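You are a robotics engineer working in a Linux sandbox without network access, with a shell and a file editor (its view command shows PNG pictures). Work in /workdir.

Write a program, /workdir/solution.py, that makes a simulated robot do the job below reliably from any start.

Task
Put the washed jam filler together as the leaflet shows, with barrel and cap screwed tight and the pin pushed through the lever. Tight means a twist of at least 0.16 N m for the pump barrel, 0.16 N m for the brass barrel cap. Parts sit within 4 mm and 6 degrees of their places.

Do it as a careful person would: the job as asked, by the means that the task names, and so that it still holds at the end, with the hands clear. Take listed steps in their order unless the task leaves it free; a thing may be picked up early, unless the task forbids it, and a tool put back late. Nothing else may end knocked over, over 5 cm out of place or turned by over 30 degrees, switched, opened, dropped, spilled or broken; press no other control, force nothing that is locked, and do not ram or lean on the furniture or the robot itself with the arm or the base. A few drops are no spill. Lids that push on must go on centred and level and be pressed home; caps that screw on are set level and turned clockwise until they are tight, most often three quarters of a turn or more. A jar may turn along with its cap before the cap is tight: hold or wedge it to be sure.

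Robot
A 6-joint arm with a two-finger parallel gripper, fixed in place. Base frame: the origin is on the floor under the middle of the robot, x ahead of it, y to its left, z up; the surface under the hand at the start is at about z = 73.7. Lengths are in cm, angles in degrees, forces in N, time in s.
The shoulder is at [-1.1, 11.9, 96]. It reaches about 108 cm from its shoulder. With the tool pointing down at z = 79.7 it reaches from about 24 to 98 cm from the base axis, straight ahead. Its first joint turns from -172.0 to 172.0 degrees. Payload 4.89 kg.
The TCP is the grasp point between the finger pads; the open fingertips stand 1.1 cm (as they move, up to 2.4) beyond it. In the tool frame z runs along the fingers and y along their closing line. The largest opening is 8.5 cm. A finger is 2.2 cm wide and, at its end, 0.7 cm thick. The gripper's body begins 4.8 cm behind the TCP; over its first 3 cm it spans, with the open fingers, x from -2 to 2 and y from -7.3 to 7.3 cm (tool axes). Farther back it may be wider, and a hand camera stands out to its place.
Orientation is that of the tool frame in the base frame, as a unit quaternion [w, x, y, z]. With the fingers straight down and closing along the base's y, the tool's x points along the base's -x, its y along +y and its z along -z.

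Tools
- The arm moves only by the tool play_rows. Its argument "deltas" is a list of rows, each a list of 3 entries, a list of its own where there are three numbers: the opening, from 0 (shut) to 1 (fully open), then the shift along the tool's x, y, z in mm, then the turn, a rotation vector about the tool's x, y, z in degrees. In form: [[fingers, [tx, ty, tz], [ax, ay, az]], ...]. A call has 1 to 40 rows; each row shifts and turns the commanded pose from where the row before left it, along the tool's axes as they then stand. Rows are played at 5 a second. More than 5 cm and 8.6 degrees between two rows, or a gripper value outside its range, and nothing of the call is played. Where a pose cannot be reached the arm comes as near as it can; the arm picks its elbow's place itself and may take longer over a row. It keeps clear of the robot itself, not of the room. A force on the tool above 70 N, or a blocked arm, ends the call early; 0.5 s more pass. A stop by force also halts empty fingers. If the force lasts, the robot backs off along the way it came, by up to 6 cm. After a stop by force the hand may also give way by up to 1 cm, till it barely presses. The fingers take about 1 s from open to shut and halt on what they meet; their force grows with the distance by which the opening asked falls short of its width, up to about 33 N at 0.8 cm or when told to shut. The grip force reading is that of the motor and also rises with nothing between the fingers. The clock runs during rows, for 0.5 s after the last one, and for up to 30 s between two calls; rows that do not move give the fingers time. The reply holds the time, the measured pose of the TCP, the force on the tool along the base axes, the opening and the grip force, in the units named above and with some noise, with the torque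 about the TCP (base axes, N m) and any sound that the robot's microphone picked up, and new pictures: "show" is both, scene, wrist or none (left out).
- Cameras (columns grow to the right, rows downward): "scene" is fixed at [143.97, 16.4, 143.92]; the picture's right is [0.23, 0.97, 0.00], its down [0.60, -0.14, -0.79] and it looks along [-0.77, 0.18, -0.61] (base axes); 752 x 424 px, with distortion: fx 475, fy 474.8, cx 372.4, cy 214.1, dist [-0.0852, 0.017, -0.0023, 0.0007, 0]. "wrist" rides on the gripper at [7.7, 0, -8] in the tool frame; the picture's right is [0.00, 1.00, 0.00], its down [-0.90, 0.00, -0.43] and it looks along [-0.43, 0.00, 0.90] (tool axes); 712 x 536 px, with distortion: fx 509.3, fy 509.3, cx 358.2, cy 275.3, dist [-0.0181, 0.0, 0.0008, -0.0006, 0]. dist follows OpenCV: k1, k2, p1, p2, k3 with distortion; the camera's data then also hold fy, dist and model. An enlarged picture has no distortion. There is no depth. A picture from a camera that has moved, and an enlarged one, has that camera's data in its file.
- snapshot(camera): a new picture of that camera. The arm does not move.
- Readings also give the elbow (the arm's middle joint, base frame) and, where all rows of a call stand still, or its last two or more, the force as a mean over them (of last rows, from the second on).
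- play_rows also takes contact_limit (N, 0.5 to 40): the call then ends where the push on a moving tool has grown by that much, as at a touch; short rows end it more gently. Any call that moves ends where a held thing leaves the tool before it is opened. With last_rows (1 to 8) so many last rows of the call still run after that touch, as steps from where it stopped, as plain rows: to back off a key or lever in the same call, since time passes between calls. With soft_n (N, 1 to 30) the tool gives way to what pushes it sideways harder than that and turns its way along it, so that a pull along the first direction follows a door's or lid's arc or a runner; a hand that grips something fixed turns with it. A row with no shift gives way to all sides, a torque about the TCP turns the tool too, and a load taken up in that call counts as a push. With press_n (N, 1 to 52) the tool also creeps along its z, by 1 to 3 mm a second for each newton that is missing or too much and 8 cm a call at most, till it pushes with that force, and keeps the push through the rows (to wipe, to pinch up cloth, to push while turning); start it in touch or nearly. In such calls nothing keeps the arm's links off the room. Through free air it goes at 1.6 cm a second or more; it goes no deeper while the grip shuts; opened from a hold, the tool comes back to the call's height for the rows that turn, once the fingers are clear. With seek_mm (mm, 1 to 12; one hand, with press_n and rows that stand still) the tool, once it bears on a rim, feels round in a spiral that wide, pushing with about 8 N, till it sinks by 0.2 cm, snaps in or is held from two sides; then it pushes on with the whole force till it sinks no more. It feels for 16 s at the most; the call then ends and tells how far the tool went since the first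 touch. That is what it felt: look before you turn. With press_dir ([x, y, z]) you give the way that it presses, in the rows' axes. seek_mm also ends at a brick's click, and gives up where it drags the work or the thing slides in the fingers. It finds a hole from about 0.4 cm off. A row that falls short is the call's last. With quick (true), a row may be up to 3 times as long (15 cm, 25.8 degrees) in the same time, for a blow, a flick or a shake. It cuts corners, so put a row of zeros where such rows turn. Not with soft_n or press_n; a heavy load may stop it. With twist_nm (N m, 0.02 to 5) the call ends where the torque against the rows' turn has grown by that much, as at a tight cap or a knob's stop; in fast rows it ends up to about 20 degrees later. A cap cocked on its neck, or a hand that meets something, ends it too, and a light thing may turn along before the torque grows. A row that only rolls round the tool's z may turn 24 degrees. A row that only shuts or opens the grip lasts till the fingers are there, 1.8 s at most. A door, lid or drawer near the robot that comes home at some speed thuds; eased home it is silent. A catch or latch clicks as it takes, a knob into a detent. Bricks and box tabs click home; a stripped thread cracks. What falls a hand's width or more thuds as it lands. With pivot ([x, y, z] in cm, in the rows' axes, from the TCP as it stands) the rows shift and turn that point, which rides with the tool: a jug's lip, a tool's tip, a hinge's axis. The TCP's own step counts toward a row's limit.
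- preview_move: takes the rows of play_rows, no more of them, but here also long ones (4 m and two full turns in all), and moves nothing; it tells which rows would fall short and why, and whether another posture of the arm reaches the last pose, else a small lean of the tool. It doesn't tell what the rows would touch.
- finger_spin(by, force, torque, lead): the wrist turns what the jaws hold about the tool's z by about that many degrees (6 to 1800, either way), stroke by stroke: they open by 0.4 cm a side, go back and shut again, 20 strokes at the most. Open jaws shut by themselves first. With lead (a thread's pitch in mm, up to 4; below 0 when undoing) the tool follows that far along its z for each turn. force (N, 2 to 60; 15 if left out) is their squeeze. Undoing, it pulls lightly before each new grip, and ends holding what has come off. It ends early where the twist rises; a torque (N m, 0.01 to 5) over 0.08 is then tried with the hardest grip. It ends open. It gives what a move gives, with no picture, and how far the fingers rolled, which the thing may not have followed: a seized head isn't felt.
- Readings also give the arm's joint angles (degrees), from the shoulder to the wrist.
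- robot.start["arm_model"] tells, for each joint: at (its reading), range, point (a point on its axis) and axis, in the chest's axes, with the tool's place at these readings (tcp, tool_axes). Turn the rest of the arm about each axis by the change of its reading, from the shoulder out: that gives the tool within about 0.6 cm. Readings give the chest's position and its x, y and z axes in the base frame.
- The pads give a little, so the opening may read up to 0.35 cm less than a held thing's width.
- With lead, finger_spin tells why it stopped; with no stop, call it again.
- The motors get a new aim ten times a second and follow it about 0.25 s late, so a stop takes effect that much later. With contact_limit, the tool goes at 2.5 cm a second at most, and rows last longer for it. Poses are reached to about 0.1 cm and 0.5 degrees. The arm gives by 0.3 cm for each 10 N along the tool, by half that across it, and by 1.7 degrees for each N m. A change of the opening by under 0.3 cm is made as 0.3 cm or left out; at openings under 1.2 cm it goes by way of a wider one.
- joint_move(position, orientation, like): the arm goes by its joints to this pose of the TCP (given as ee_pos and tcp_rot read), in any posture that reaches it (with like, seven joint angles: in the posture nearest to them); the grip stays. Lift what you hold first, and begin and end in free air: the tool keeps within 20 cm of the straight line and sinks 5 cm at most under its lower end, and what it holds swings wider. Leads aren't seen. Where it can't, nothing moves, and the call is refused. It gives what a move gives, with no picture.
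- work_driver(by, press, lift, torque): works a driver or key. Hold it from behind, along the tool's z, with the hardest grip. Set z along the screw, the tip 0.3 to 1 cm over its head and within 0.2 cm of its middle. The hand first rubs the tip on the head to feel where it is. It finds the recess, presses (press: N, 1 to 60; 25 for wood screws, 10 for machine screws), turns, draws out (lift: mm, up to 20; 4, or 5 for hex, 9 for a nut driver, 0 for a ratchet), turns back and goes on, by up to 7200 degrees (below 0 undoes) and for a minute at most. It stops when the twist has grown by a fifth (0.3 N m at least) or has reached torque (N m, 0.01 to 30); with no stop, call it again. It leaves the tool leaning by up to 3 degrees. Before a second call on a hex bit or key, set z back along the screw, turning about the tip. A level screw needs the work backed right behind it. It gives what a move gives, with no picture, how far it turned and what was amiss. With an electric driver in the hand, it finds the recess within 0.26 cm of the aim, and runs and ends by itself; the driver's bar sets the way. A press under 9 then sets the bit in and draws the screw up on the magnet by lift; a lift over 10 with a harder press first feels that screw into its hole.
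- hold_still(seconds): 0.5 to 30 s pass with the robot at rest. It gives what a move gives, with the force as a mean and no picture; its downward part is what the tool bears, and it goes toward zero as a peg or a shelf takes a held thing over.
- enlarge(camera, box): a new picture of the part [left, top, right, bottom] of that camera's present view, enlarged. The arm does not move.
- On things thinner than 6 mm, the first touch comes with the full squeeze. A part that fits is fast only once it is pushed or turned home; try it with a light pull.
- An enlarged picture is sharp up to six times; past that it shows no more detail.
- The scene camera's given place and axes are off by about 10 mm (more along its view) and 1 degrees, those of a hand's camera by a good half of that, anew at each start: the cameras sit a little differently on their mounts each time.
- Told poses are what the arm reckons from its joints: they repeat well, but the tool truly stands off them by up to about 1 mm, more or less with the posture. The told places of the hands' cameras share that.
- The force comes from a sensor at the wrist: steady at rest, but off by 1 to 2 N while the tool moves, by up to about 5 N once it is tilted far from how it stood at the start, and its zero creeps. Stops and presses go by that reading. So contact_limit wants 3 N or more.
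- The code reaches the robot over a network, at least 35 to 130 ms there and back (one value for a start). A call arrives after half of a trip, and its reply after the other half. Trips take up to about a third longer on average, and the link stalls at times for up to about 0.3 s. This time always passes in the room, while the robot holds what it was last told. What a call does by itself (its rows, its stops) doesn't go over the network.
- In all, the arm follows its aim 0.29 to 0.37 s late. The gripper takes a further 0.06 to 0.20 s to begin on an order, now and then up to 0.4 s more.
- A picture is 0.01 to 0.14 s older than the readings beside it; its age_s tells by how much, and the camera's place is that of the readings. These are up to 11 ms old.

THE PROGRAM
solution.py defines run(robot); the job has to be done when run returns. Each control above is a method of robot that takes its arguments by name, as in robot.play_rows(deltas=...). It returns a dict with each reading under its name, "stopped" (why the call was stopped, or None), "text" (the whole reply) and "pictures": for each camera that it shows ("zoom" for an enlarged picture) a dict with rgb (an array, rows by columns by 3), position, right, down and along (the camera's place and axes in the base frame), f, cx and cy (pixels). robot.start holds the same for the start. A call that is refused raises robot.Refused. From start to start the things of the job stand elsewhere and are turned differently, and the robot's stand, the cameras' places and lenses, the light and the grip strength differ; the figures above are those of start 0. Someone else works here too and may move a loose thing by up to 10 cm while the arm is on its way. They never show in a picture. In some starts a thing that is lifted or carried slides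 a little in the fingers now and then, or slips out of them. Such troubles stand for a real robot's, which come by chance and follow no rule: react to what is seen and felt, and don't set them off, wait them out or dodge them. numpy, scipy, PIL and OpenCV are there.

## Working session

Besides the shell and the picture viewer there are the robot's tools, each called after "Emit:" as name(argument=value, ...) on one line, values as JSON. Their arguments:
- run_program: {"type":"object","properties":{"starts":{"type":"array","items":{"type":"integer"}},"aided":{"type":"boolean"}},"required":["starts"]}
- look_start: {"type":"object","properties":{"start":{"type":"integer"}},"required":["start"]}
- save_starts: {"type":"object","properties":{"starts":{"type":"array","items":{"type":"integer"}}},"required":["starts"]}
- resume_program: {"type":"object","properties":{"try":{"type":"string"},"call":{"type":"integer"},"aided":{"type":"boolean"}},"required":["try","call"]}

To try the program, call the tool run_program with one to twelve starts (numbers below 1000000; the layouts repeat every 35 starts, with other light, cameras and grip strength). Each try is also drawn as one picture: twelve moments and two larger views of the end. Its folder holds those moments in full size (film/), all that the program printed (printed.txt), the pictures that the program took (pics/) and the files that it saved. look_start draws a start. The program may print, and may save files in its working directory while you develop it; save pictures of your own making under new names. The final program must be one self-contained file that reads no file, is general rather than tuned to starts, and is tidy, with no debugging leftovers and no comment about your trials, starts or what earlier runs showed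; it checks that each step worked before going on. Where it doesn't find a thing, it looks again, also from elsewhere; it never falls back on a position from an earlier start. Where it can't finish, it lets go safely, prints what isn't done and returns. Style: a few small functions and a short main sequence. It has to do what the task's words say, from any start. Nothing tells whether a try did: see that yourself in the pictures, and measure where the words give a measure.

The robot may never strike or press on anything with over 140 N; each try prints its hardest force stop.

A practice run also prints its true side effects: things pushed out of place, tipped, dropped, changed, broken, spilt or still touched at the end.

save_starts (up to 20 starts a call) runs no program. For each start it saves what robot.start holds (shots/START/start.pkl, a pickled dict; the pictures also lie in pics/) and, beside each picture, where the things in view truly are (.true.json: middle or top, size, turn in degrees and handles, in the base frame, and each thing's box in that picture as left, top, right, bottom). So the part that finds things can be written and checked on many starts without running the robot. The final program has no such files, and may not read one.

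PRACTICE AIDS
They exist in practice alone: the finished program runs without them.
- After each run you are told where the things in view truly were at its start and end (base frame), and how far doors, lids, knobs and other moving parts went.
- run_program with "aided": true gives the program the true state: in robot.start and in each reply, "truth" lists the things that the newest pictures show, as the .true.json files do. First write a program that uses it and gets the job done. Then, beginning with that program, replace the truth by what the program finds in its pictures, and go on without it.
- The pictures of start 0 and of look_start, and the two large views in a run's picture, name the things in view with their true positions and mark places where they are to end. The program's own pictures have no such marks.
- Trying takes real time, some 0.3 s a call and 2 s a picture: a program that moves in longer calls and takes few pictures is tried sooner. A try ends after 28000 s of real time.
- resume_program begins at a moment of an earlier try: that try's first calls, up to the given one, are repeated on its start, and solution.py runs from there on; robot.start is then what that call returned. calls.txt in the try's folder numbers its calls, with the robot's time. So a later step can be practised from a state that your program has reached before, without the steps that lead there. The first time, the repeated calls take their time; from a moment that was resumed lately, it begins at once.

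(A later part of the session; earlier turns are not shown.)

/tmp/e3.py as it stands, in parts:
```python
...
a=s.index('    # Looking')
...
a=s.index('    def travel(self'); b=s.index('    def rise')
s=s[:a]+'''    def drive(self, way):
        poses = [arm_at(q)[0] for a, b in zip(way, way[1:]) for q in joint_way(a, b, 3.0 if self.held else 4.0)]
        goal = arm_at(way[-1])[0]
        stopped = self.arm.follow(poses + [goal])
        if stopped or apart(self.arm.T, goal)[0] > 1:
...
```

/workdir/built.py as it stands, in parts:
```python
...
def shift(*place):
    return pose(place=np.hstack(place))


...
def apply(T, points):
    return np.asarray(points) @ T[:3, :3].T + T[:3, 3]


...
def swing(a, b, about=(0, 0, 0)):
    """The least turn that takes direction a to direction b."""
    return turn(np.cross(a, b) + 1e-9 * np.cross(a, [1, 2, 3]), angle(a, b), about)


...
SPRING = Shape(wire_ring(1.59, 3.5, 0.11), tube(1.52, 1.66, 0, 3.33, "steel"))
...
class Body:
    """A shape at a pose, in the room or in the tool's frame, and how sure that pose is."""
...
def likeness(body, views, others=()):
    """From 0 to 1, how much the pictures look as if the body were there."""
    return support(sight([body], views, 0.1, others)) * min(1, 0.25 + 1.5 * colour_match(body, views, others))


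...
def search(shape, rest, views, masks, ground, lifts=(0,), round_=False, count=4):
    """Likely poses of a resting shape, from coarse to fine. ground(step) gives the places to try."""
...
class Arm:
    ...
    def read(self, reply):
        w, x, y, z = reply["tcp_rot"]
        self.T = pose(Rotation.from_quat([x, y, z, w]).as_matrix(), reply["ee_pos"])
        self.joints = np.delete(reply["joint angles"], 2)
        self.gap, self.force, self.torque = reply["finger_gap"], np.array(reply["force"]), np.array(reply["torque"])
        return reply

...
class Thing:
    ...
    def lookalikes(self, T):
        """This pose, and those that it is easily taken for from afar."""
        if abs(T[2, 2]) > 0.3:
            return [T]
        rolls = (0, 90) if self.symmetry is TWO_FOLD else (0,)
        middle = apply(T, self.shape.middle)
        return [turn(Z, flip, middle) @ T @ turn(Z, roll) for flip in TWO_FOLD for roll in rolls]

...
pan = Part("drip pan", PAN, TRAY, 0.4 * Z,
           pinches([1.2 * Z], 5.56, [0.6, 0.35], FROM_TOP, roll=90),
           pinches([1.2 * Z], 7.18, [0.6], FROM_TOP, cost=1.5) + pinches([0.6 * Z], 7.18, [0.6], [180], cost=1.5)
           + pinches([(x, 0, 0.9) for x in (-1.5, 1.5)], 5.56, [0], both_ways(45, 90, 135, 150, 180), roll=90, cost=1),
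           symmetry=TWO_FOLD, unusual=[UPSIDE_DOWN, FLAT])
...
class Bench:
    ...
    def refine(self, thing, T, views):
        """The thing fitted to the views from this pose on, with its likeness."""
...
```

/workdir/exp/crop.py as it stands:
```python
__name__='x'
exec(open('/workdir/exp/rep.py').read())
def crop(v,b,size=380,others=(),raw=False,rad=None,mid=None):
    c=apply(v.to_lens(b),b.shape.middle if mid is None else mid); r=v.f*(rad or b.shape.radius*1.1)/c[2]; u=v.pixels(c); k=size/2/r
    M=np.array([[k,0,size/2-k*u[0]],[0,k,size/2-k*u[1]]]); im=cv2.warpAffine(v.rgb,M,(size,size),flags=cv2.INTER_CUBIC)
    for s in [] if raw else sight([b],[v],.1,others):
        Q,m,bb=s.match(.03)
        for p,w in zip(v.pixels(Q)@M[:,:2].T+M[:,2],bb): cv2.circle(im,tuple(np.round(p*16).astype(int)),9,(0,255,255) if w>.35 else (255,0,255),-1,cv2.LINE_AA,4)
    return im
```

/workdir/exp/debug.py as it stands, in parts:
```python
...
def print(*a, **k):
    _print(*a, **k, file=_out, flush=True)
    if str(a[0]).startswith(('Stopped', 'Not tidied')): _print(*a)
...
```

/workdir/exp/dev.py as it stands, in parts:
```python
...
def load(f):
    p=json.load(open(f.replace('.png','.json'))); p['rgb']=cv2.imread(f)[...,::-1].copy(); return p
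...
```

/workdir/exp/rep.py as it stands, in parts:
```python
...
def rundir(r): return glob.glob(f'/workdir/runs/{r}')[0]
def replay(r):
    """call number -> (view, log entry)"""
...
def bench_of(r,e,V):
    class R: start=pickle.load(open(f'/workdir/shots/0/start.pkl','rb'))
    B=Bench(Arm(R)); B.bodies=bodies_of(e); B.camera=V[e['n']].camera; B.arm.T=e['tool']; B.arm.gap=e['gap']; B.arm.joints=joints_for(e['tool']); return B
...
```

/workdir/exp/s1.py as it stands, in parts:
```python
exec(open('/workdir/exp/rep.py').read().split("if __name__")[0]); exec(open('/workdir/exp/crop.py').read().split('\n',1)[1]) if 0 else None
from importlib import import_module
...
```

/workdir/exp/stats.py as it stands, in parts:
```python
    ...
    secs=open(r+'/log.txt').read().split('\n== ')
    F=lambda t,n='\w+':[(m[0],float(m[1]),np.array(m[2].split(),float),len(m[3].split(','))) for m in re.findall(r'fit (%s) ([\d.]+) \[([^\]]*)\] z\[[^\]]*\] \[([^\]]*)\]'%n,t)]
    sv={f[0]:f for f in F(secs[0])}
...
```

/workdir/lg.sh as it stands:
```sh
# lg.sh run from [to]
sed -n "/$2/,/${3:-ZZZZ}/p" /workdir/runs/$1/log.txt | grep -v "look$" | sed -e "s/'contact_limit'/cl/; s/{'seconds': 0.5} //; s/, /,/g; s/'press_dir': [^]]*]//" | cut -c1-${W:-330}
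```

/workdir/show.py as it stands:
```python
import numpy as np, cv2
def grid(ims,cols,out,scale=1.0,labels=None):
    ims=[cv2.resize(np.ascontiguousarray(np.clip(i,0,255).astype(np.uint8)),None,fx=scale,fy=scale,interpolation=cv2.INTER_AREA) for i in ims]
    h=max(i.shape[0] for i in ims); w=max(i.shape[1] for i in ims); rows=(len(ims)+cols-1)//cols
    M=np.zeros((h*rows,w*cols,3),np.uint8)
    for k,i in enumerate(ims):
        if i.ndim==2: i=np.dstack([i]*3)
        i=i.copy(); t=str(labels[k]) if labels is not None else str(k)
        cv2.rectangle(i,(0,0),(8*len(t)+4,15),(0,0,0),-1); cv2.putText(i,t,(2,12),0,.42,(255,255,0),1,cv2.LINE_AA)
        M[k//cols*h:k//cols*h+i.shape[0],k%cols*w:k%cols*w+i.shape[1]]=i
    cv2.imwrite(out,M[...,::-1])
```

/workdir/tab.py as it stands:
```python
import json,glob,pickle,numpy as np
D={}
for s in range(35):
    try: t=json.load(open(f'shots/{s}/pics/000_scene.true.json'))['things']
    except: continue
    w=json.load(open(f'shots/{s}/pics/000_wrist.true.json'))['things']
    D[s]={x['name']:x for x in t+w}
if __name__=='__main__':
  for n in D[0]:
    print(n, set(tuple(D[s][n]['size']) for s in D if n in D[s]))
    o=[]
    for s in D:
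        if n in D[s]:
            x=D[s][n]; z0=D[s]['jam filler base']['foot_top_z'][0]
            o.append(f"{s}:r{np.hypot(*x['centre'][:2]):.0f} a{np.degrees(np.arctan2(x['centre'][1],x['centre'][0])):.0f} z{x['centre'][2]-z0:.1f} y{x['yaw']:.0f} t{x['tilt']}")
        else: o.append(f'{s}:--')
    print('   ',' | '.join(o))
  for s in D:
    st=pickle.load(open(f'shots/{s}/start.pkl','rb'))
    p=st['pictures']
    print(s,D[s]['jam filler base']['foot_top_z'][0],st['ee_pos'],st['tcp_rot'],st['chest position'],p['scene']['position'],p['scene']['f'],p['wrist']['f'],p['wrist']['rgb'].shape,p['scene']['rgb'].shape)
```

```bash
cd /workdir && W=190 ./lg.sh 019_start6 "== pan" | grep -v "^  #.*play" | head -70
```

```text
== pan after call 31
 fit pan 0.73 [40.05 45.02 75.15] z[ 0.01 -0.    1.  ] [33,35] err 0.2 [] 1s
 plan 0.1s cost 0.6 open 7.6 tilt 0 q[ 39.  30. 113. 143.  90.  88.] cost 0.5 open 7.6 tilt 0 q[ 25.  49.  73. 123.  90. -16.] [-0.   -0.    2.74] 
 fit pan 0.81 [40.   44.96 75.11] z[ 0.01 -0.    1.  ] [38] True err 0.2
 fit pan 0.78 [39.96 44.94 75.16] z[ 0.01 -0.    1.  ] [40] True err 0.2
   held 0.73 [ 0.03 -0.03 -0.01] [-0.   0.1 -0. ] loose 0.66 [ 0.05 -0.02 -0.03] [-0.1  0.4 -0.1] 0.5s
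DROP pan [  0. -10.   5.]
Trying again: it was dropped.
  #47 t131 hold0 {'seconds': 1} p[68.2,44.63,79.87] F[-0.71,0.38,-0.29] M[-0.09,-0.09,-0.01] g0.0/17.3 
 fit pan 0.78 [68.52 44.79 76.74] z[-0.   -0.02 -1.  ] [51,53,55] err 0.2 [0.21,0.16] 3s
 fit pan 0.89 [68.5  44.84 76.77] z[-0.05  0.01 -1.  ] [57,59] err 0.2 [0.05] 3s
 plan 5.0s cost 0.6 open 7.6 tilt 3 q[ 25.  52.  66. 116.  88. -14.] cost 0.8 open 7.6 tilt 0 q[ 42.  33. 107. 140.  90.  87.] [-0.   -1.5  -0.99] stopover
 fit pan 0.81 [68.6  45.   76.55] z[-0.04 -0.01 -1.  ] [62] True err 0.2
 fit pan 0.88 [68.56 44.91 76.75] z[-0.02 -0.02 -1.  ] [64] True err 0.2
   held 0.83 [-0.07 -0.08  0.01] [ 0.  -0.1  0.1] loose 0.79 [-0.08 -0.09  0.02] [ 0.3 -0.3  0.4] 0.3s
   held 0.90 [-0.15 -0.04  0.19] [-0.1 -0.   0.1] loose 0.84 [-0.17 -0.03  0.27] [ 0.3  0.4 -0. ] 0.3s
 fit pan 0.81 [39.66 49.88 75.21] z[-0.  0. -1.] [77,79] err 0.3 [] 1s
 plan 3.6s cost 2.7 open 7.6 tilt 30 q[  29.   35.  108.  134.   61. -109.] cost 4.3 open 7.6 tilt 60 q[ 64.  46.  90. 107. 145. -56.] [ 0.    2.44 -0.73] stopover
 fit pan 0.94 [39.61 49.9  75.11] z[ 0. -0. -1.] [82] True err 0.3
 fit pan 0.87 [39.59 49.94 75.09] z[ 0. -0. -1.] [84] True err 0.3
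   held 0.71 [-0.12 -0.13  0.15] [0.  0.4 0. ] SLID 0.77 [-0.23 -0.07  0.35] [-0.3  1.1 -0.3] 0.3s
Trying again: the arm did not arrive (stopped in row 27: the held thing left the tool; the commanded pose is now the measured one).
  #89 t226 hold0 {'seconds': 1} p[38.32,51.02,87.54] F[0.03,-1.66,1.14] M[0.25,0.14,0.11] g0.0/16.3 
 fit pan 0.78 [42.16 48.27 75.15] z[-0.02 -0.01 -1.  ] [93,95,97] err 0.2 [0.11,0.08] 3s
 fit pan 0.83 [42.09 48.27 75.15] z[ 0.03 -0.08 -1.  ] [99,101] err 0.2 [0.26,0.22] 2s
 plan 3.4s cost 2.8 open 7.6 tilt 26 q[  29.   36.  102.  125.   67. -116.] cost 4.3 open 7.6 tilt 60 q[ 64.  46.  90. 107. 145. -56.] [ 0.    2.44 -0.73] stopover
 fit pan 0.94 [42.08 48.23 75.07] z[ 0.02  0.01 -1.  ] [104] True err 0.2
 fit pan 0.90 [42.02 48.28 75.1 ] z[ 0.01 -0.01 -1.  ] [106] True err 0.2
   held 0.47 [ 0.03 -0.07  0.05] [ 0.  -0.1  0. ] SLID 0.73 [-0.07 -0.03  0.08] [ 0.  -2.8 -0.7] 0.3s
   held 0.82 [0.   0.01 0.03] [-0.1  0.1 -0.2] loose 0.79 [-0.03  0.02  0.05] [-0.1  0.4 -0.7] 0.3s
 fit pan 0.50 [39.58 49.59 77.86] z[-0.72  0.69 -0.  ] [118,120] err 0.2 [0.09] 1s
 fit pan 0.60 [39.55 49.58 77.87] z[ 0.72 -0.7   0.01] [122,124,126] err 0.2 [] 1s
 plan 2.5s cost 2.8 open 7.6 tilt 54 q[ 23.  38. 105. 115.  42.  54.] cost 3.2 open 7.6 tilt 36 q[ 52.  48.  78.  96. 111. 148.] [-0.   -0.9   2.44] stopover
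 fit pan 0.22 [39.63 49.32 77.86] z[ 0.72 -0.69  0.01] [129] False err 0.2
Trying again: the drip pan is no longer where it was.
 fit pan 0.51 [39.59 49.61 77.87] z[-0.72  0.69  0.  ] [132,134] err 0.2 [] 1s
 fit pan 0.60 [39.55 49.6  77.86] z[ 0.72 -0.7   0.01] [136,138,140] err 0.2 [] 2s
 plan 2.5s cost 2.7 open 7.6 tilt 53 q[ 23.  38. 105. 116.  42.  55.] cost 3.2 open 7.6 tilt 36 q[ 52.  48.  78.  96. 111. 148.] [-0.   -0.9   2.44] stopover
 fit pan 0.19 [39.58 49.32 77.85] z[ 0.72 -0.7   0.01] [143] False err 0.2
Trying again: the drip pan is no longer where it was.
 fit pan 0.51 [39.57 49.61 77.87] z[-0.72  0.69  0.  ] [146,148] err 0.2 [0.07] 1s
 fit pan 0.59 [39.57 49.57 77.88] z[ 0.72 -0.7   0.01] [150,152,154] err 0.2 [] 2s
 plan 2.4s cost 2.7 open 7.6 tilt 53 q[ 23.  38. 105. 115.  42.  55.] cost 3.2 open 7.6 tilt 36 q[ 52.  48.  78.  96. 111. 148.] [-0.   -0.9   2.44] stopover
 fit pan 0.23 [39.63 49.29 77.88] z[ 0.74 -0.68  0.01] [157] False err 0.2
Trying again: the drip pan is no longer where it was.
 fit pan 0.52 [39.57 49.61 77.87] z[-0.72  0.69  0.  ] [160,162] err 0.2 [0.08] 1s
 fit pan 0.57 [39.54 49.59 77.87] z[ 0.72 -0.7   0.01] [164,166,168] err 0.2 [] 1s
 plan 2.4s cost 2.7 open 7.6 tilt 53 q[ 23.  38. 105. 115.  42.  55.] cost 3.2 open 7.6 tilt 36 q[ 52.  48.  78.  96. 111. 148.] [-0.   -0.9   2.44] stopover
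 fit pan 0.23 [39.63 49.29 77.88] z[ 0.73 -0.69  0.01] [171] False err 0.2
Trying again: the drip pan is no longer where it was.
 fit pan 0.52 [39.58 49.6  77.87] z[-0.72  0.69  0.  ] [174,176] err 0.2 [0.07] 1s
 fit pan 0.59 [39.56 49.58 77.88] z[ 0.72 -0.7   0.01] [178,180,182] err 0.2 [] 2s
 plan 2.4s cost 2.7 open 7.6 tilt 53 q[ 23.  38. 105. 115.  43.  55.] cost 3.2 open 7.6 tilt 36 q[ 52.  48.  78.  96. 111. 148.] [-0.   -0.9   2.44] stopover
 fit pan 0.21 [39.65 49.3  77.89] z[ 0.72 -0.69  0.01] [185] False err 0.2
Trying again: the drip pan is no longer where it was.
 fit pan 0.51 [39.58 49.62 77.88] z[-0.72  0.69  0.01] [188,190] err 0.2 [0.06] 1s
 fit pan 0.58 [39.56 49.58 77.87] z[ 0.72 -0.7   0.01] [192,194,196] err 0.2 [] 2s
 plan 2.5s cost 2.7 open 7.6 tilt 53 q[ 23.  38. 105. 116.  43.  55.] cost 3.2 open 7.6 tilt 36 q[ 52.  48.  78.  96. 111. 148.] [-0.   -0.9   2.44] stopover
 fit pan 0.19 [39.55 49.31 77.84] z[ 0.71 -0.7   0.01] [199] False err 0.2
Trying again: the drip pan is no longer where it was.
Stopped: the drip pan is no longer where it was. Not fitted: drip pan,nozzle,valve,spring,barrel,piston,cap,lever,pin,hopper,lid.
```

```bash
cd /workdir; cat exp/dev.py
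```

```text
import glob as _g
exec(compile(''.join(open(f).read() for f in sorted(_g.glob('/workdir/src/[a-z]_*.py'))),'/workdir/built.py','exec'))
open('/workdir/built.py','w').write(''.join(open(f).read() for f in sorted(_g.glob('/workdir/src/[a-z]_*.py'))))
import pickle, json, glob, sys, time
sys.path.insert(0,'/workdir')
from show import grid
from tab import D
np.set_printoptions(precision=2,suppress=True,linewidth=170)
def load(f):
    p=json.load(open(f.replace('.png','.json'))); p['rgb']=cv2.imread(f)[...,::-1].copy(); return p
def draw(v,bodies,up=1,others=()):
    im=cv2.resize(v.rgb,None,fx=up,fy=up,interpolation=cv2.INTER_CUBIC)
    for s in sight(bodies,[v],.1,others):
        Q,m,b=s.match(.03)
        for u,bb in zip(v.px(Q) if 0 else v.pixels(Q),b): cv2.circle(im,tuple(np.round(((u+.5)*up-.5)*16).astype(int)),14,(0,255,255) if bb>.35 else (255,0,255),-1,cv2.LINE_AA,4)
    return im
TN=dict(pan='black drip pan',nozzle='filling nozzle',valve='red valve',spring='pump spring',barrel='pump barrel',piston='white piston',cap='brass barrel cap',lever='pump lever',pin='pivot pin',hopper='jam hopper',lid='orange hopper lid',base='jam filler base',leaflet='jam filler leaflet',rack='green drying rack',stand='green hopper stand')
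def calibrated(s,run='007'):
    pics=pickle.load(open(f'runs/{run}_start{s}/survey.pkl','rb'))[2]
    cam=Body(None,np.eye(4),[.6]*3+[.3]*3); views=[View(p,cam,8.5) for p in pics[:-1]]
    mean=View(dict(pics[0],rgb=np.mean([p['rgb'] for p in pics[:-1]],0).astype(np.uint8)),cam); hand=Body(fingers(8.5),np.eye(4),on_tool=True); res=[]
    for x,y in itertools.product((-.5,0,.5),(-.7,0,.7)):
        cam.T=shift(x,y,0); res.append((fit([hand],[mean],(.8,.4,.15,.06),free=[cam]),cam.T))
    q,cam.T=max(res,key=lambda r:r[0])
    t=D[s][TN['base']]; base=Body(BASE,shift(t['centre'][:2],t['foot_top_z'][0])@turn(Z,t['yaw'])@shift(2,.35,0),(1,1,1,.05,.05,3))
    for reach in (.6,.3,.12):
        ss=sight([base],views,reach,())+sight([hand],[mean],reach,())
        for sh in (.5,.35,.25,.18,.18): adjust(ss,[base,cam],reach*sh)
    return views,cam,base,pics[-1]
def tune(make,p,steps,cases,tol=.1,rounds=2):
    """coordinate search of shape parameters; cases=[(body,views)]"""
    p=list(p)
    def sc(p):
        sh=make(*p); tot=0
        for b,vs in cases:
            b.shape=sh; tot+=np.mean(np.concatenate([s.match(tol)[2] for s in sight([b],vs,tol*3,())]))
        return tot/len(cases)
    for r in range(rounds):
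        best=sc(p)
        for k,st in enumerate(steps):
            p0=p[k]
            for d in (-3,-2,-1,1,2,3):
                q=list(p); q[k]=p0+d*st/2**r; x=sc(q)
                if x>best: best,p=x,q
        sc(p)
        print(np.round(p,2),round(best,3),[round(fit([b],vs,(tol*5,tol*2)),2) for b,vs in cases],flush=True)
    return p
```

```bash
cd /workdir && python3 exp/rep.py 019_start6 .7 122 -122 129 -129 124 126
```

```text
(no output)
```

View /workdir/v/a.png

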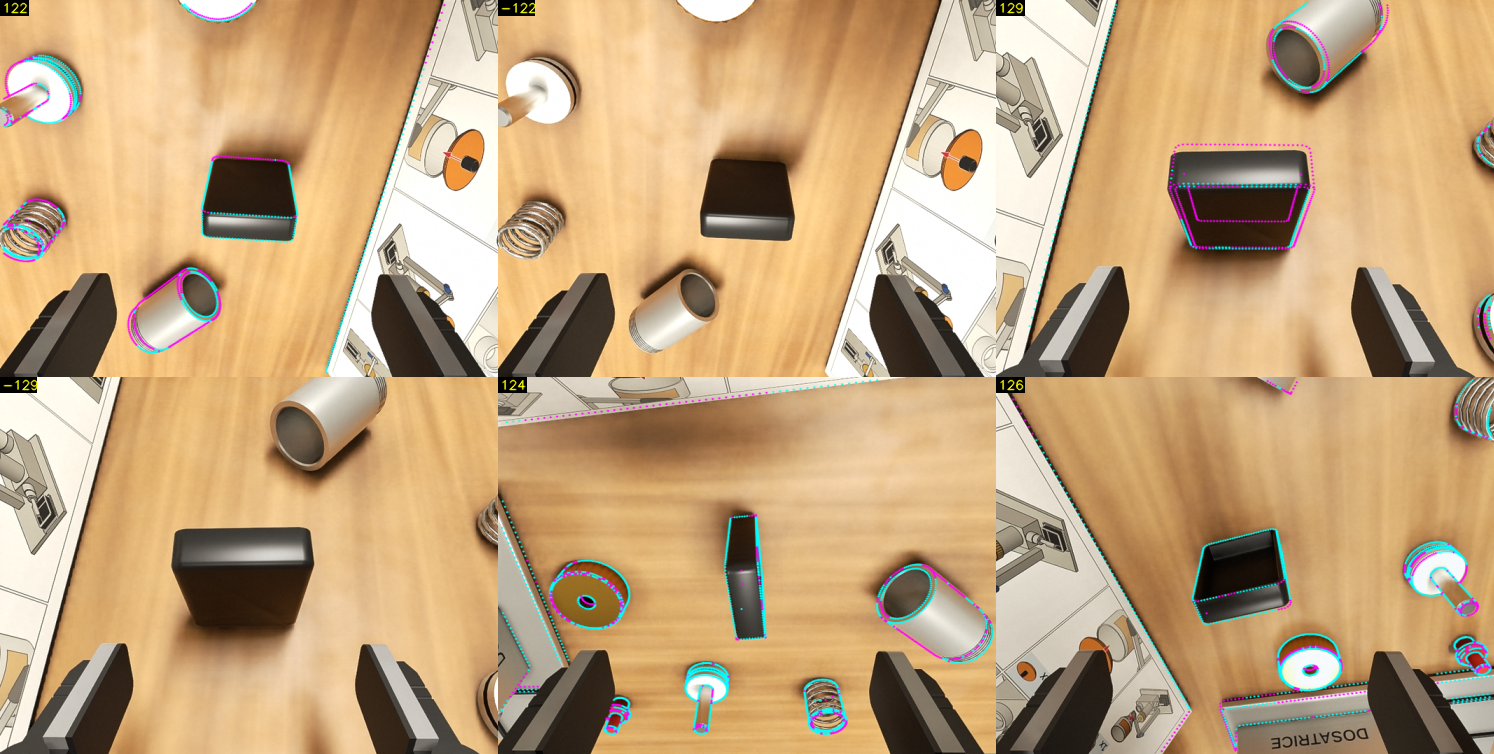

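```bash
cd /workdir && W=170 ./lg.sh 019_start15 "DROP pan" | grep -v "^  #.*play" | head -32; echo; W=170 ./lg.sh 019_start9 "DROP piston" | grep -v "^  #.*play" | head -24;  W=250 ./lg.sh 019_start9 "DROP piston" | tail -8
```

```text
DROP pan [  2. -10.   7.]
Trying again: it was dropped.
  #46 t123 hold0 {'seconds': 1} p[63.33,42.24,79.24] F[-0.06,-0.16,0.23] M[-0.01,-0.02,0.0] g0.0/29.7 
 fit pan 0.85 [56.98 48.01 75.16] z[ 0.18 -0.17 -0.97] [50,52,54] err 0.1 [0.15] 4s
 fit pan 0.89 [57.02 47.98 75.28] z[ 0.14 -0.17 -0.98] [56,58] err 0.2 [] 2s
 plan 0.7s cost 2.7 open 7.6 tilt 33 q[ 36.  45. 106. 182. 101.  -6.] cost 3.8 open 7.6 tilt 60 q[ 39.  45. 109. 145.  30.  79.] [-0.   -0.56 -0.73] stopover
 fit pan 0.90 [57.09 48.05 75.2 ] z[ 0.14 -0.14 -0.98] [61] True err 0.2
 fit pan 0.88 [57.11 48.07 75.22] z[ 0.13 -0.13 -0.98] [63] True err 0.2
   held 0.73 [-0.03 -0.03  0.1 ] [-0.   0.   0.1] loose 0.70 [-0.11 -0.06  0.22] [-0.2 -0.3  0.4] 0.3s
   held 0.54 [ 0.05 -0.05 -0.02] [-0.  -0.1  0. ] SLID 0.71 [-0.1  -0.04  0.21] [-0.2 -3.6  0. ] 0.4s
 fit pan 0.82 [25.72 62.66 77.25] z[-0.72  0.7   0.01] [75,77] err 0.1 [] 1s
 plan 0.3s cost 3.2 open 7.6 tilt 66 q[ 78.  63.  57.  71. 140. -33.] cost 3.7 open 7.6 tilt 24 q[ 29.  56.  58.  92.  99. 160.] [-0.   -0.63  2.6 ] 
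 fit pan 0.31 [25.67 62.68 77.2 ] z[-0.67  0.75  0.01] [80] True err 0.1
 fit pan 0.31 [25.61 62.7  77.2 ] z[-0.69  0.72  0.01] [82] True err 0.1
Trying again: the drip pan does not sit well in the fingers.
  #86 t210 hold0 {'seconds': 1} p[24.52,63.85,80.93] F[5.24,1.69,-1.32] M[-0.21,0.27,-0.54] g5.6/36.5 
 fit pan 0.81 [25.63 62.69 77.26] z[-0.72  0.7   0.01] [94,96] err 0.1 [0.43] 1s
 plan 0.3s cost 3.2 open 7.6 tilt 66 q[ 78.  63.  58.  71. 140. -33.] cost 3.7 open 7.6 tilt 24 q[ 29.  56.  58.  92.  99. 160.] [-0.   -0.63  2.6 ] 
 fit pan 0.30 [25.62 62.64 77.23] z[-0.7   0.71  0.01] [99] True err 0.1
 fit pan 0.29 [25.53 62.69 77.19] z[-0.7   0.71  0.01] [101] True err 0.1
Trying again: the drip pan does not sit well in the fingers.
  #105 t246 hold0 {'seconds': 1} p[24.45,63.94,80.85] F[5.48,1.75,-1.08] M[-0.2,0.3,-0.56] g5.6/35.1 
 fit pan 0.79 [25.79 62.55 77.28] z[-0.73  0.68  0.01] [112,114] err 0.2 [0.42] 1s
 plan 0.3s cost 3.3 open 7.6 tilt 65 q[ 78.  62.  59.  72. 141. -35.] cost 3.7 open 7.6 tilt 24 q[ 29.  56.  58.  92.  99. 160.] [-0.   -0.63  2.6 ] 
 fit pan 0.29 [25.7  62.52 77.24] z[-0.71  0.71  0.01] [117] True err 0.2
 fit pan 0.30 [25.65 62.56 77.23] z[-0.7   0.71  0.01] [119] True err 0.2
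Trying again: the drip pan does not sit well in the fingers.
  #123 t279 hold0 {'seconds': 1} p[24.61,63.66,80.9] F[5.55,1.58,-1.31] M[-0.22,0.29,-0.56] g5.6/35.6 
 fit pan 0.81 [25.83 62.66 77.25] z[-0.74  0.67  0.01] [131,133] err 0.1 [0.37] 1s
 plan 0.3s cost 3.3 open 7.6 tilt 65 q[ 78.  62.  59.  73. 141. -35.] cost 3.7 open 7.6 tilt 24 q[ 29.  56.  58.  92.  99. 160.] [-0.   -0.63  2.6 ] 
 fit pan 0.31 [25.77 62.59 77.23] z[-0.71  0.71  0.01] [136] True err 0.1
 fit pan 0.30 [25.69 62.64 77.21] z[-0.72  0.7   0.01] [138] True err 0.1

DROP piston [ 0.  0. 25.]
Trying again: it was dropped.
  #276 t656 hold0 {'seconds': 1} p[19.61,77.35,94.21] F[0.0,-0.03,-0.13] M[0.0,-0.02,0.0] g0.0/28.1 
 fit piston 0.45 [52.47 39.43 78.45] z[-0.08 -0.17  0.98] [280,282,284] err 51.3 [0.36,0.15] 3s
 fit piston 0.38 [74.35 38.5  75.92] z[-0.71 -0.05 -0.71] [286,288] err 68.4 [0.04] 1s
 fit piston 0.39 [56.79 40.71 76.27] z[-0.06 -1.   -0.08] [290,292,294] err 53.7 [0.17] 2s
 fit piston 0.23 [75.39 39.7  76.68] z[-1.    0.06 -0.03] [296,298] err 68.5 [0.12,0.03] 2s
 fit piston 0.37 [62.47 39.77 77.24] z[ 0.57 -0.38 -0.73] [300,302,304] err 58.2 [0.16,0.12] 3s
 fit piston 0.26 [14.45 66.45 76.96] z[ 0.05  0.99 -0.16] [306,308,310,312,314,316,318,320,322,324] err 16.2 [0.2,0.18] 7s
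 fit piston 0.31 [14.93 68.36 79.1 ] z[ 1.   -0.03  0.02] [326,328] err 13.4 [0.21,0.18] 4s
 fit piston 0.44 [34.13 90.14 75.46] z[-0.48 -0.77 -0.43] [330,332,334] err 23.0 [0.23,0.22] 5s
 plan 1.3s NONE
 plan 1.2s NONE
Trying again: there is no way to grip the piston.
 fit piston 0.27 [27.15 80.22 77.33] z[-0.95  0.04 -0.31] [336,338] err 13.3 [0.16,0.16] 3s
 fit piston 0.59 [37.75 58.92 77.49] z[ 0.28 -0.24  0.93] [340,342,344] err 28.1 [0.5,0.49] 4s
 plan 0.2s cost 0.9 open 3.2 tilt 22 q[ 41.  37.  96. 130.  69.   2.] cost 0.0 open 3.2 tilt 0 q[ 70.  45.  62. 107.  90.   2.] [-0.    0.    5.74] 
 fit piston 0.01 [37.73 58.93 77.69] z[ 0.31 -0.26  0.91] [347] False err 28.1
Trying again: the piston is no longer where it was.
 fit piston 0.40 [16.01 63.95 77.94] z[ 0.94 -0.05 -0.35] [350,352] err 17.1 [0.22,0.11] 2s
 fit piston 0.28 [ 5.11 60.49 76.16] z[-0.03  1.    0.01] [354,356,358] err 25.1 [0.19,0.19] 5s
 fit piston 0.50 [28.99 83.66 78.69] z[-0.41  0.76 -0.51] [360,362,364] err 14.6 [0.31,0.17] 4s
 fit piston 0.44 [19.94 79.37 80.51] z[0.27 0.07 0.96] [366,368] err 7.5 [0.22,0.17] 5s
 fit piston 0.61 [20.05 79.32 80.81] z[ 0.16 -0.08  0.98] [370,372,374] err 7.2 [0.18,0.16] 6s
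  #503 t1248 play12  p[18.9,73.8,91.77] F[0.4,-0.1,-0.2] M[0.05,0.06,-0.02] g8.53/0.0 
 fit piston 0.59 [53.51 83.68 78.47] z[-0.07 -0.03  1.  ] [500,502,504] err 35.8 [0.59,0.34] 3s
 plan 0.2s cost 1.7 open 3.2 tilt 15 q[ 51.  72.  28. 114.  86. -28.] cost 0.5 open 3.2 tilt 12 q[ 70.  39.  76. 127.  91.   2.] [-0.28  0.    5.71] 
  #505 t1254 play3  p[18.76,74.13,92.89] F[-1.92,4.56,13.26] M[0.58,0.08,0.1] g3.26/4.8 
  #506 t1258 play16  p[52.87,81.43,84.51] F[0.0,-0.3,0.0] M[0.05,0.01,0.0] g3.16/0.1 
Trying again: the arm did not arrive (None).
Stopped: the arm did not arrive (None). Not fitted: piston,cap,lever,pin,hopper,lid.
  #507 t1260 play10  p[49.74,77.67,109.65] F[-0.4,0.0,-0.3] M[0.03,-0.05,-0.02] g3.16/0.1 
```

```bash
cd /workdir && W=150 ./lg.sh 019_start13 "DROP spring" | grep -v "^  #.*play" | head -42; echo; W=200 ./lg.sh 019_start11 "DROP hopper" | head -24 | tail -14
```

```text
DROP spring [ 2. -0. 15.]
Trying again: it was dropped.
  #130 t297 hold0 {'seconds': 1} p[67.66,34.78,87.71] F[0.12,-1.24,1.48] M[0.19,-0.03,-0.03] g0.0/34.8 
 fit spring 0.36 [57.05 31.19 76.98] z[ 0.68 -0.71  0.17] [134,136,138] err 16.0 [0.33,0.3] 3s
 fit spring 0.60 [62.78 22.87 73.77] z[-0.71 -0.68 -0.18] [140,142] err 26.2 [0.43,0.27] 2s
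 fit spring 0.54 [60.55 34.59 77.89] z[ 0.67 -0.74  0.02] [144,146,148] err 16.4 [0.41,0.37] 3s
 plan 3.4s cost 0.8 open 5.7 tilt 0 q[ 20.  36.  98. 133.  90.  68.] cost 0.1 open 5.7 tilt 0 q[ 41.  39.  96. 135.  90.  41.] [-1.49  0.    1.8 ] sto
 fit spring 0.30 [60.41 34.97 79.17] z[ 0.67 -0.74  0.05] [151] True err 16.4
 fit spring 0.34 [60.33 34.92 78.8 ] z[ 0.65 -0.76 -0.09] [153] True err 16.4
Trying again: the fingers missed the spring.
 fit spring 0.66 [80.53 24.7  74.15] z[ 0.47  0.88 -0.02] [159,161] err 38.4 [0.24,0.16] 2s
 fit spring 0.36 [69.48 39.44 76.74] z[ 0.3  -0.01  0.95] [163,165,167] err 22.7 [0.25,0.2] 3s
 fit spring 0.64 [80.21 17.69 77.72] z[-0.11  0.09  0.99] [169,171,173] err 42.1 [0.31,0.31] 2s
 fit spring 0.80 [62.98 23.47 77.62] z[ 0.7   0.68 -0.21] [175,177] err 25.8 [0.43,0.23] 1s
 fit spring 0.55 [79.82 33.97 76.15] z[ 0.43 -0.9   0.05] [179,181,183] err 34.1 [0.23,0.15] 3s
 plan 3.4s cost 2.4 open 5.7 tilt 20 q[ 21.  58.  61. 120. 110.  85.] cost 0.9 open 5.7 tilt 20 q[ 38.  43.  96. 155. 102.  37.] [-1.4   0.    1.29] s
 fit spring 0.11 [79.77 33.63 75.83] z[ 0.47 -0.88 -0.08] [186] False err 34.1
Trying again: the spring is no longer where it was.
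 fit spring 0.36 [70.48 36.09 78.92] z[-0.82  0.58 -0.03] [189,191] err 24.7 [0.32,0.1] 3s
 fit spring 0.55 [64.13 37.16 76.67] z[ 0.68 -0.73  0.02] [193,195,197] err 18.2 [0.22,0.17] 4s
 plan 1.3s NONE
 plan 1.3s NONE
Trying again: there is no way to grip the spring.
 fit spring 0.76 [80.21 24.73 76.34] z[ 0.47  0.88 -0.02] [199,201] err 38.1 [0.33,0.33] 2s
 fit spring 0.51 [70.3  38.44 76.85] z[ 0.33 -0.15  0.93] [203,205,207] err 23.7 [0.3,0.04] 2s
 fit spring 0.92 [90.06 14.59 75.98] z[-0.62 -0.78  0.01] [209,211,213] err 51.9 [0.06] 2s
 fit spring 0.21 [76.89 15.28 77.2 ] z[-0.7  -0.72 -0.02] [215,217] err 41.2 [0.2,0.17] 1s
 fit spring 0.69 [62.43 24.41 78.08] z[-0.66 -0.75  0.03] [219,221,223] err 24.8 [0.2,0.16] 2s
 plan 1.2s NONE
 plan 1.3s NONE
Trying again: there is no way to grip the spring.
 fit spring 0.65 [75.29 30.63 75.67] z[ 0.68 -0.71  0.15] [225,227] err 31.0 [0.56,0.27] 2s
 fit spring 0.71 [58.32 31.67 77.18] z[-0.31  0.33  0.89] [229,231,233] err 16.5 [0.33,0.27] 3s
 plan 1.9s cost 2.1 open 5.7 tilt 3 q[ 20.  33. 105. 139.  93.  66.] cost 1.0 open 5.7 tilt 24 q[ 23.  51.  59.  88. 102. -28.] [0.52 0.   3.38] 
 fit spring 0.18 [57.58 32.28 78.17] z[-0.35  0.46  0.81] [236] False err 16.5
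Trying again: the spring is no longer where it was.
 fit spring 0.39 [70.03 33.54 77.16] z[-0.07  0.11  0.99] [239,241] err 25.1 [0.35,0.33] 2s
 fit spring 0.57 [103.95  10.39  75.62] z[ 0.16 -0.15  0.97] [243,245,247] err 65.9 [0.35,0.32] 2s
 plan 0.1s cost 1.4 open 5.7 tilt 26 q[ -2.  73.  37. 136.  89.  13.] cost 1.5 open 5.7 tilt 36 q[ 17.  35. 111. 182.  86.  -5.] [-0.76  0.    3.24] 
 fit spring 0.06 [104.28  10.49  75.55] z[ 0.14 -0.18  0.97] [250] False err 65.9
Trying again: the spring is no longer where it was.
 fit spring 0.28 [123.49  11.35  76.22] z[-0.76  0.65  0.03] [253,255] err 82.9 [0.2,0.06] 1s

  #636 t1500 play18  p[20.07,43.65,93.84] F[-0.7,-0.7,-0.8] M[0.09,-0.1,0.04] g8.53/0.0 
 fit hopper 0.81 [25.84 43.69 78.2 ] z[ 0.24 -0.86  0.46] [635,637] err 0.1 [0.15,0.11] 3s
 plan 2.3s cost 2.5 open 2.4 tilt 48 q[ 17.  15. 156. 168.  42. -81.] cost 0.7 open 2.4 tilt 15 q[ 65.  26.  89. 100.  89.   3.] [ 0.29  5.   11.89] 
  #638 t1507 play3  p[20.07,43.65,93.85] F[-0.71,-0.61,-0.52] M[0.11,-0.12,0.04] g2.47/0.0 
  #639 t1513 play23  p[23.55,34.31,85.23] F[-1.9,-3.5,2.7] M[0.14,-0.41,-0.33] g2.47/0.0 
 fit hopper 0.37 [25.93 43.56 78.3 ] z[ 0.24 -0.86  0.45] [640] True err 0.1
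  #641 t1516 play11 {cl: 5} p[22.49,37.87,81.86] F[-1.9,-3.8,2.0] M[0.23,-0.4,-0.33] g2.47/0.1 
 fit hopper 0.15 [26.   44.26 77.91] z[ 0.2  -0.86  0.47] [642] False err 0.1
  #643 t1518 play6  p[23.73,34.37,85.27] F[-1.7,-3.3,1.4] M[0.25,-0.34,-0.3] g2.47/0.0 
Trying again: the fingers missed the hopper.
  #644 t1522 play8  p[26.81,38.0,94.04] F[-0.3,-0.7,-0.4] M[0.12,-0.04,0.0] g2.47/0.0 
  #645 t1524 play3  p[26.82,38.0,94.03] F[-0.36,-0.76,-0.25] M[0.1,-0.08,0.0] g8.53/0.2 
  #647 t1528 play18  p[20.08,43.7,93.97] F[-0.2,-0.2,-0.2] M[0.03,-0.03,0.02] g8.53/0.0 
 fit hopper 0.81 [25.85 43.68 78.2 ] z[ 0.24 -0.86  0.46] [646,648] err 0.1 [0.15,0.12] 3s
```

```bash
cd /workdir && cat > exp/t1.py <<'E'
import pickle,sys,numpy as np
L=pickle.load(open(f'runs/{sys.argv[1]}/log.pkl','rb')); last=None
for e in L:
    t=e['truth'].get(sys.argv[2])
    if t and (last is None or np.linalg.norm(np.array(t['centre'])-last)>0.5): last=np.array(t['centre']); print(e['n'],{k:v for k,v in t.items() if k not in('name','box')})
print(L[-1]['bodies']['base'][:3,3], L[-1]['bodies']['table'][:3])
E
python3 exp/t1.py 019_start13 "pump spring"; python3 exp/t1.py 019_start7 "red valve"; python3 exp/t1.py 019_start10 "filling nozzle"; grep -h -B3 "False" runs/01[78]_*/log.txt | grep -c False; for r in runs/01[78]_*; do grep -A2 "False" $r/log.txt | grep -o "no longer where\|play6" ; done | sort | uniq -c
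```

```text
3 {'centre': [57.1, 44.7, 75.6], 'size': [3.7, 3.7, 3.6], 'yaw': 52.0, 'tilt': 0, 'foot_top_z': [73.8, 77.4]}
127 {'centre': [57.1, 44.6, 78.7], 'size': [3.7, 3.7, 3.6], 'yaw': 52.0, 'tilt': 0, 'foot_top_z': [76.9, 80.5]}
134 {'centre': [47.2, 43.8, 75.7], 'size': [3.7, 3.7, 3.6], 'yaw': 122.0, 'tilt': 90, 'foot_top_z': [73.3, 78.1]}
[67.55604829 34.74703225 73.90493408] [[-0.74314483 -0.66913061  0.         60.91888439]
 [ 0.66913061 -0.74314483  0.         26.55917027]
 [ 0.          0.          1.         73.90493408]]
3 {'centre': [9.1, 93.5, 75.4], 'size': [2.4, 2.4, 3.2], 'yaw': -141.0, 'tilt': 0, 'foot_top_z': [73.8, 77.0]}
86 {'centre': [9.2, 93.5, 78.4], 'size': [2.4, 2.4, 3.2], 'yaw': -141.0, 'tilt': 0, 'foot_top_z': [76.8, 80.0]}
93 {'centre': [27.2, 55.5, 0.9], 'size': [2.4, 2.4, 3.2], 'yaw': -8.0, 'tilt': 111, 'foot_top_z': [-1.1, 2.9]}
[20.54471281 80.36470376 73.91322922] [[-0.9945219  -0.10452846  0.         22.57528911]
 [ 0.10452846 -0.9945219   0.         66.50455865]
 [ 0.          0.          1.         73.91322922]]
3 {'centre': [80.4, 47.0, 74.2], 'size': [2.3, 9.6, 2.3], 'yaw': 56.0, 'tilt': 0, 'foot_top_z': [73.0, 75.3]}
63 {'centre': [80.4, 47.1, 77.1], 'size': [2.3, 9.6, 2.3], 'yaw': 57.0, 'tilt': 1, 'foot_top_z': [75.9, 78.3]}
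70 {'centre': [52.9, 42.0, 76.2], 'size': [2.3, 9.6, 2.3], 'yaw': -37.0, 'tilt': 28, 'foot_top_z': [73.8, 78.5]}
[60.86009191 50.57872843 73.17168313] [[-0.77714596 -0.62932039  0.         50.89679202]
 [ 0.62932039 -0.77714596  0.         36.63354422]
 [ 0.          0.          1.         73.17168313]]
0
```

View /workdir/runs/019_start13/film.png

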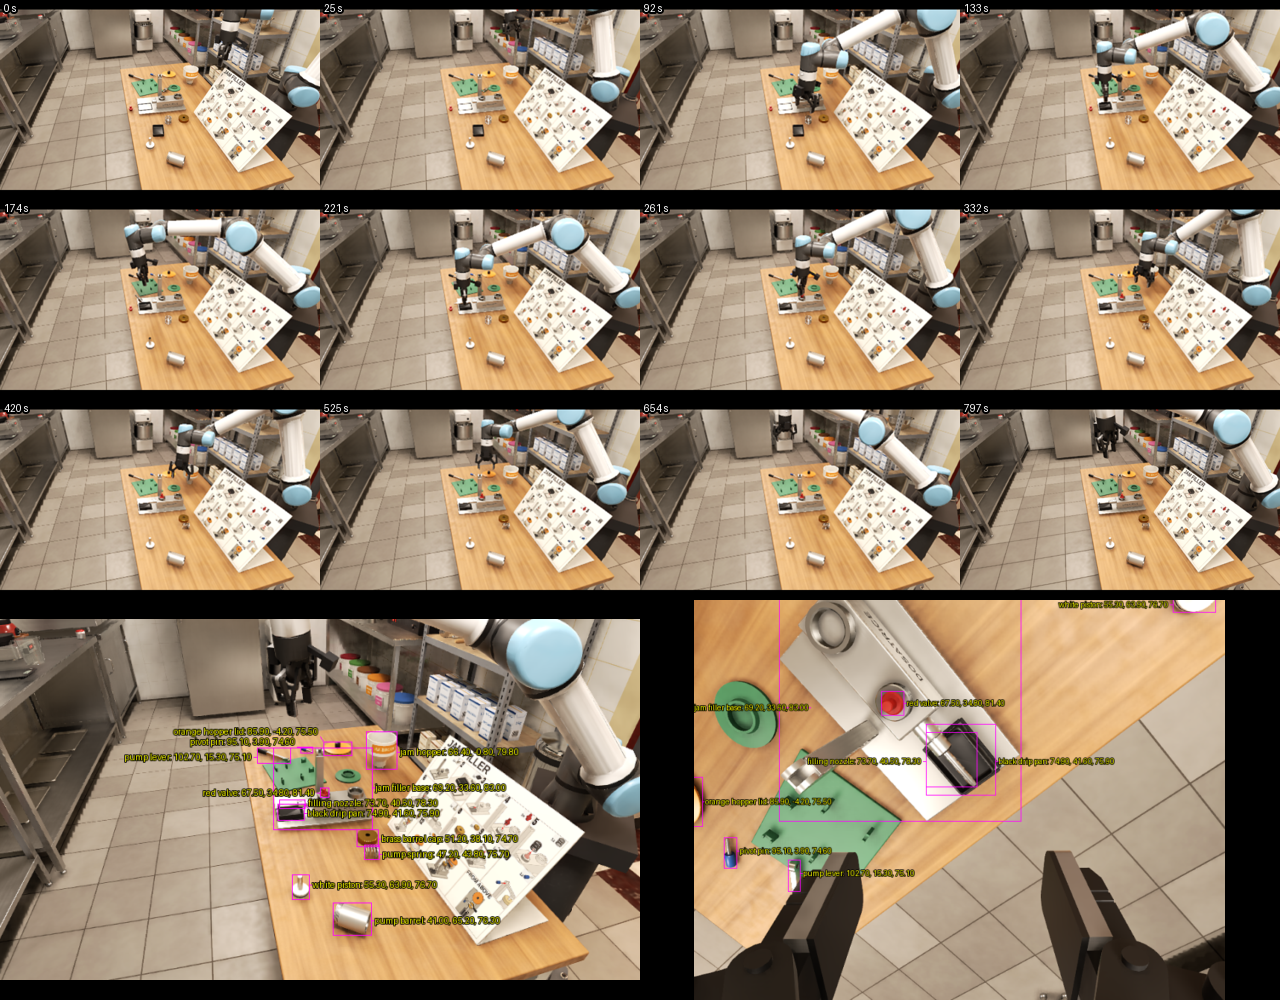

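```bash
cd /workdir && grep -h "fit spring" runs/019_start13/log.txt | head -5; grep -h "fit spring" runs/019_start17/log.txt | head -9; cat > exp/t2.py <<'E'
exec(open('/workdir/exp/crop.py').read())
import re
ims=[]
for r,ns in (('019_start13',[116,118,123]),('019_start11',None),('019_start17',None)):
    V,E=replay(r)
    ls=[l for l in open(rundir(r)+'/log.txt') if l.startswith(' fit spring') and re.search(r'err 0\.',l)]
    for l in ls[1:][::2][:3]:
        m=re.findall(r'\[([^\]]*)\]',l); mid=np.array(m[0].split(),float); z=np.array(m[1].split(),float); n=int(m[2].split(',')[0])
        T=swing(Z,z); T=shift(mid-apply(T,SPRING.middle))@T
        ims.append(crop(V[n],Body(SPRING,T),raw=True))
grid(ims,4,'/workdir/v/a.png',1)
E
python3 exp/t2.py
```

```text
 fit spring 0.72 [57.03 44.67 75.78] z[ 0. -0.  1.] [3, 5, 7, 9, 11, 13, 15, 17, 19, 21] err 0.2 [0.18] 2s
 fit spring 0.77 [57.13 44.61 75.71] z[-0. -0.  1.] [117, 119] err 0.1 [] 1s
 fit spring 0.81 [57.16 44.61 75.69] z[-0. -0.  1.] [122] True err 0.1
 fit spring 0.80 [57.08 44.58 75.7 ] z[-0.  0.  1.] [124] True err 0.1
 fit spring 0.36 [57.05 31.19 76.98] z[ 0.68 -0.71  0.17] [134, 136, 138] err 16.0 [0.33, 0.3] 3s
 fit spring 0.78 [ 1.83 64.47 76.66] z[ 0.   -0.01  1.  ] [3, 5, 7, 9, 11, 13, 15, 17, 19, 21] err 0.1 [0.2, 0.14] 2s
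 fit spring 0.81 [ 1.94 64.4  76.66] z[ 0.01 -0.01  1.  ] [157, 159] err 0.1 [] 1s
 fit spring 0.88 [ 1.95 64.4  76.64] z[-0. -0.  1.] [162] True err 0.1
 fit spring 0.86 [ 1.94 64.2  76.64] z[-0.  0.  1.] [164] True err 0.1
 fit spring 0.79 [ 2.25 67.27 76.61] z[0.03 0.   1.  ] [174, 176, 178] err 0.2 [0.13, 0.08] 2s
 fit spring 0.78 [ 2.33 67.35 76.55] z[-0.   -0.07  1.  ] [180, 182] err 0.1 [0.2] 1s
 fit spring 0.83 [ 2.42 67.59 76.24] z[-0.02 -0.15  0.99] [185] True err 0.1
 fit spring 0.68 [ 2.54 68.53 75.15] z[ 0.04 -0.02  1.  ] [187] True err 0.1
 fit spring 0.77 [19.86 67.68 83.78] z[-0. -0.  1.] [197] True err 0.1
```

View /workdir/v/a.png

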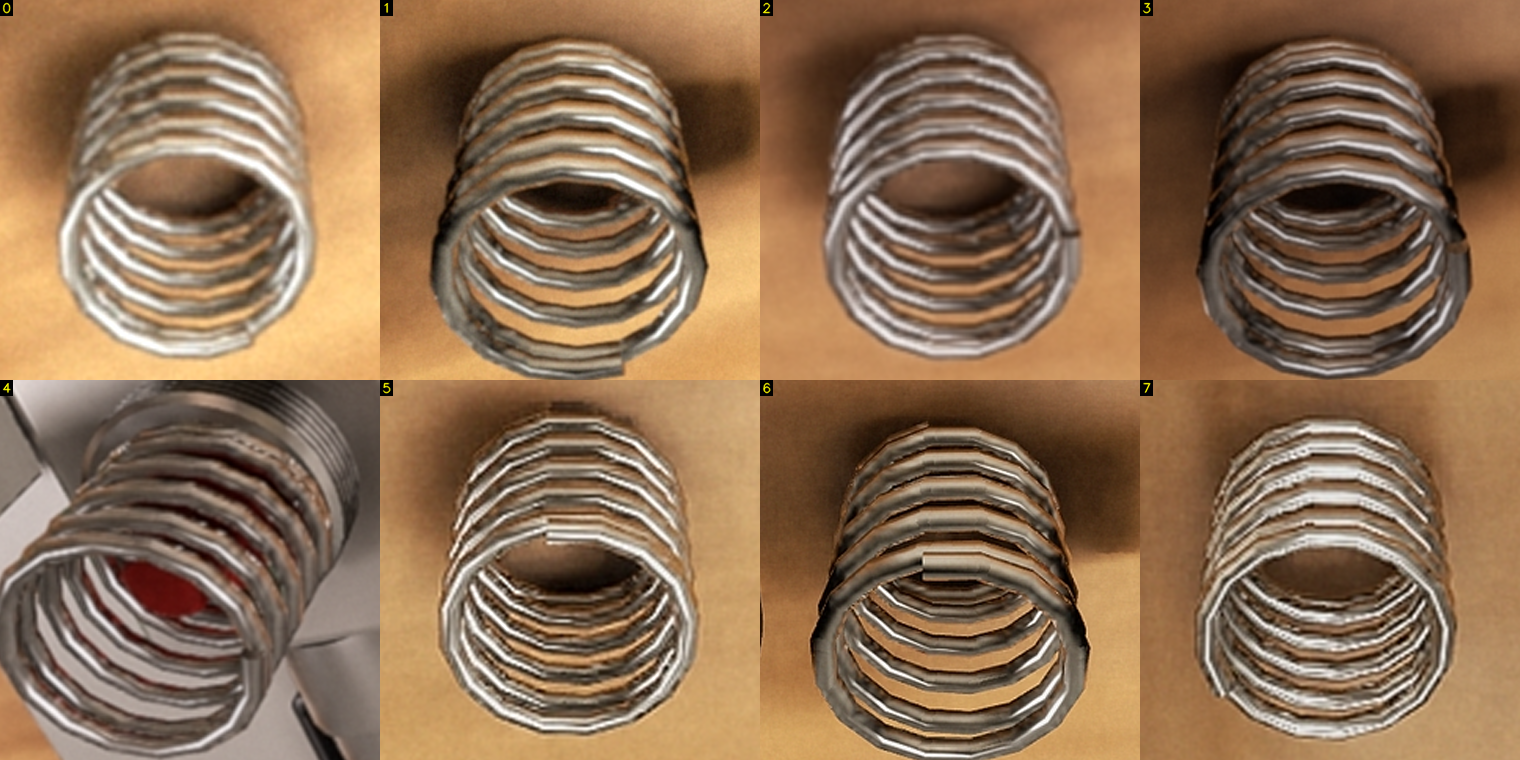

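```bash
cd /workdir && cat > exp/t3.py <<'E'
exec(open('/workdir/exp/crop.py').read())
V,E=replay('019_start6'); e=E[129]; B=bench_of('',e,V); T=B.bodies[pan].T
ims=[]
for T2 in pan.lookalikes(T)[::2]:
    b=B.refine(pan,T2,[V[122],V[124],V[126]]); print(b.T[:3,2],b.T[:3,0],b.likeness,[round(likeness(b,[V[n]]),2) for n in (122,124,126,129)])
    ims+=[crop(V[n],b) for n in (122,124,126,129)]
grid(ims,4,'/workdir/v/a.png',1)
E
python3 exp/t3.py
```

```text
[ 0.72 -0.7   0.01] [ 0.7   0.72 -0.  ] 0.6043135757617049 [0.28, 0.66, 0.86, 0.19]
[-0.72  0.69  0.  ] [-0.69 -0.72 -0.  ] 0.5502428456433622 [0.4, 0.69, 0.57, 0.2]
```

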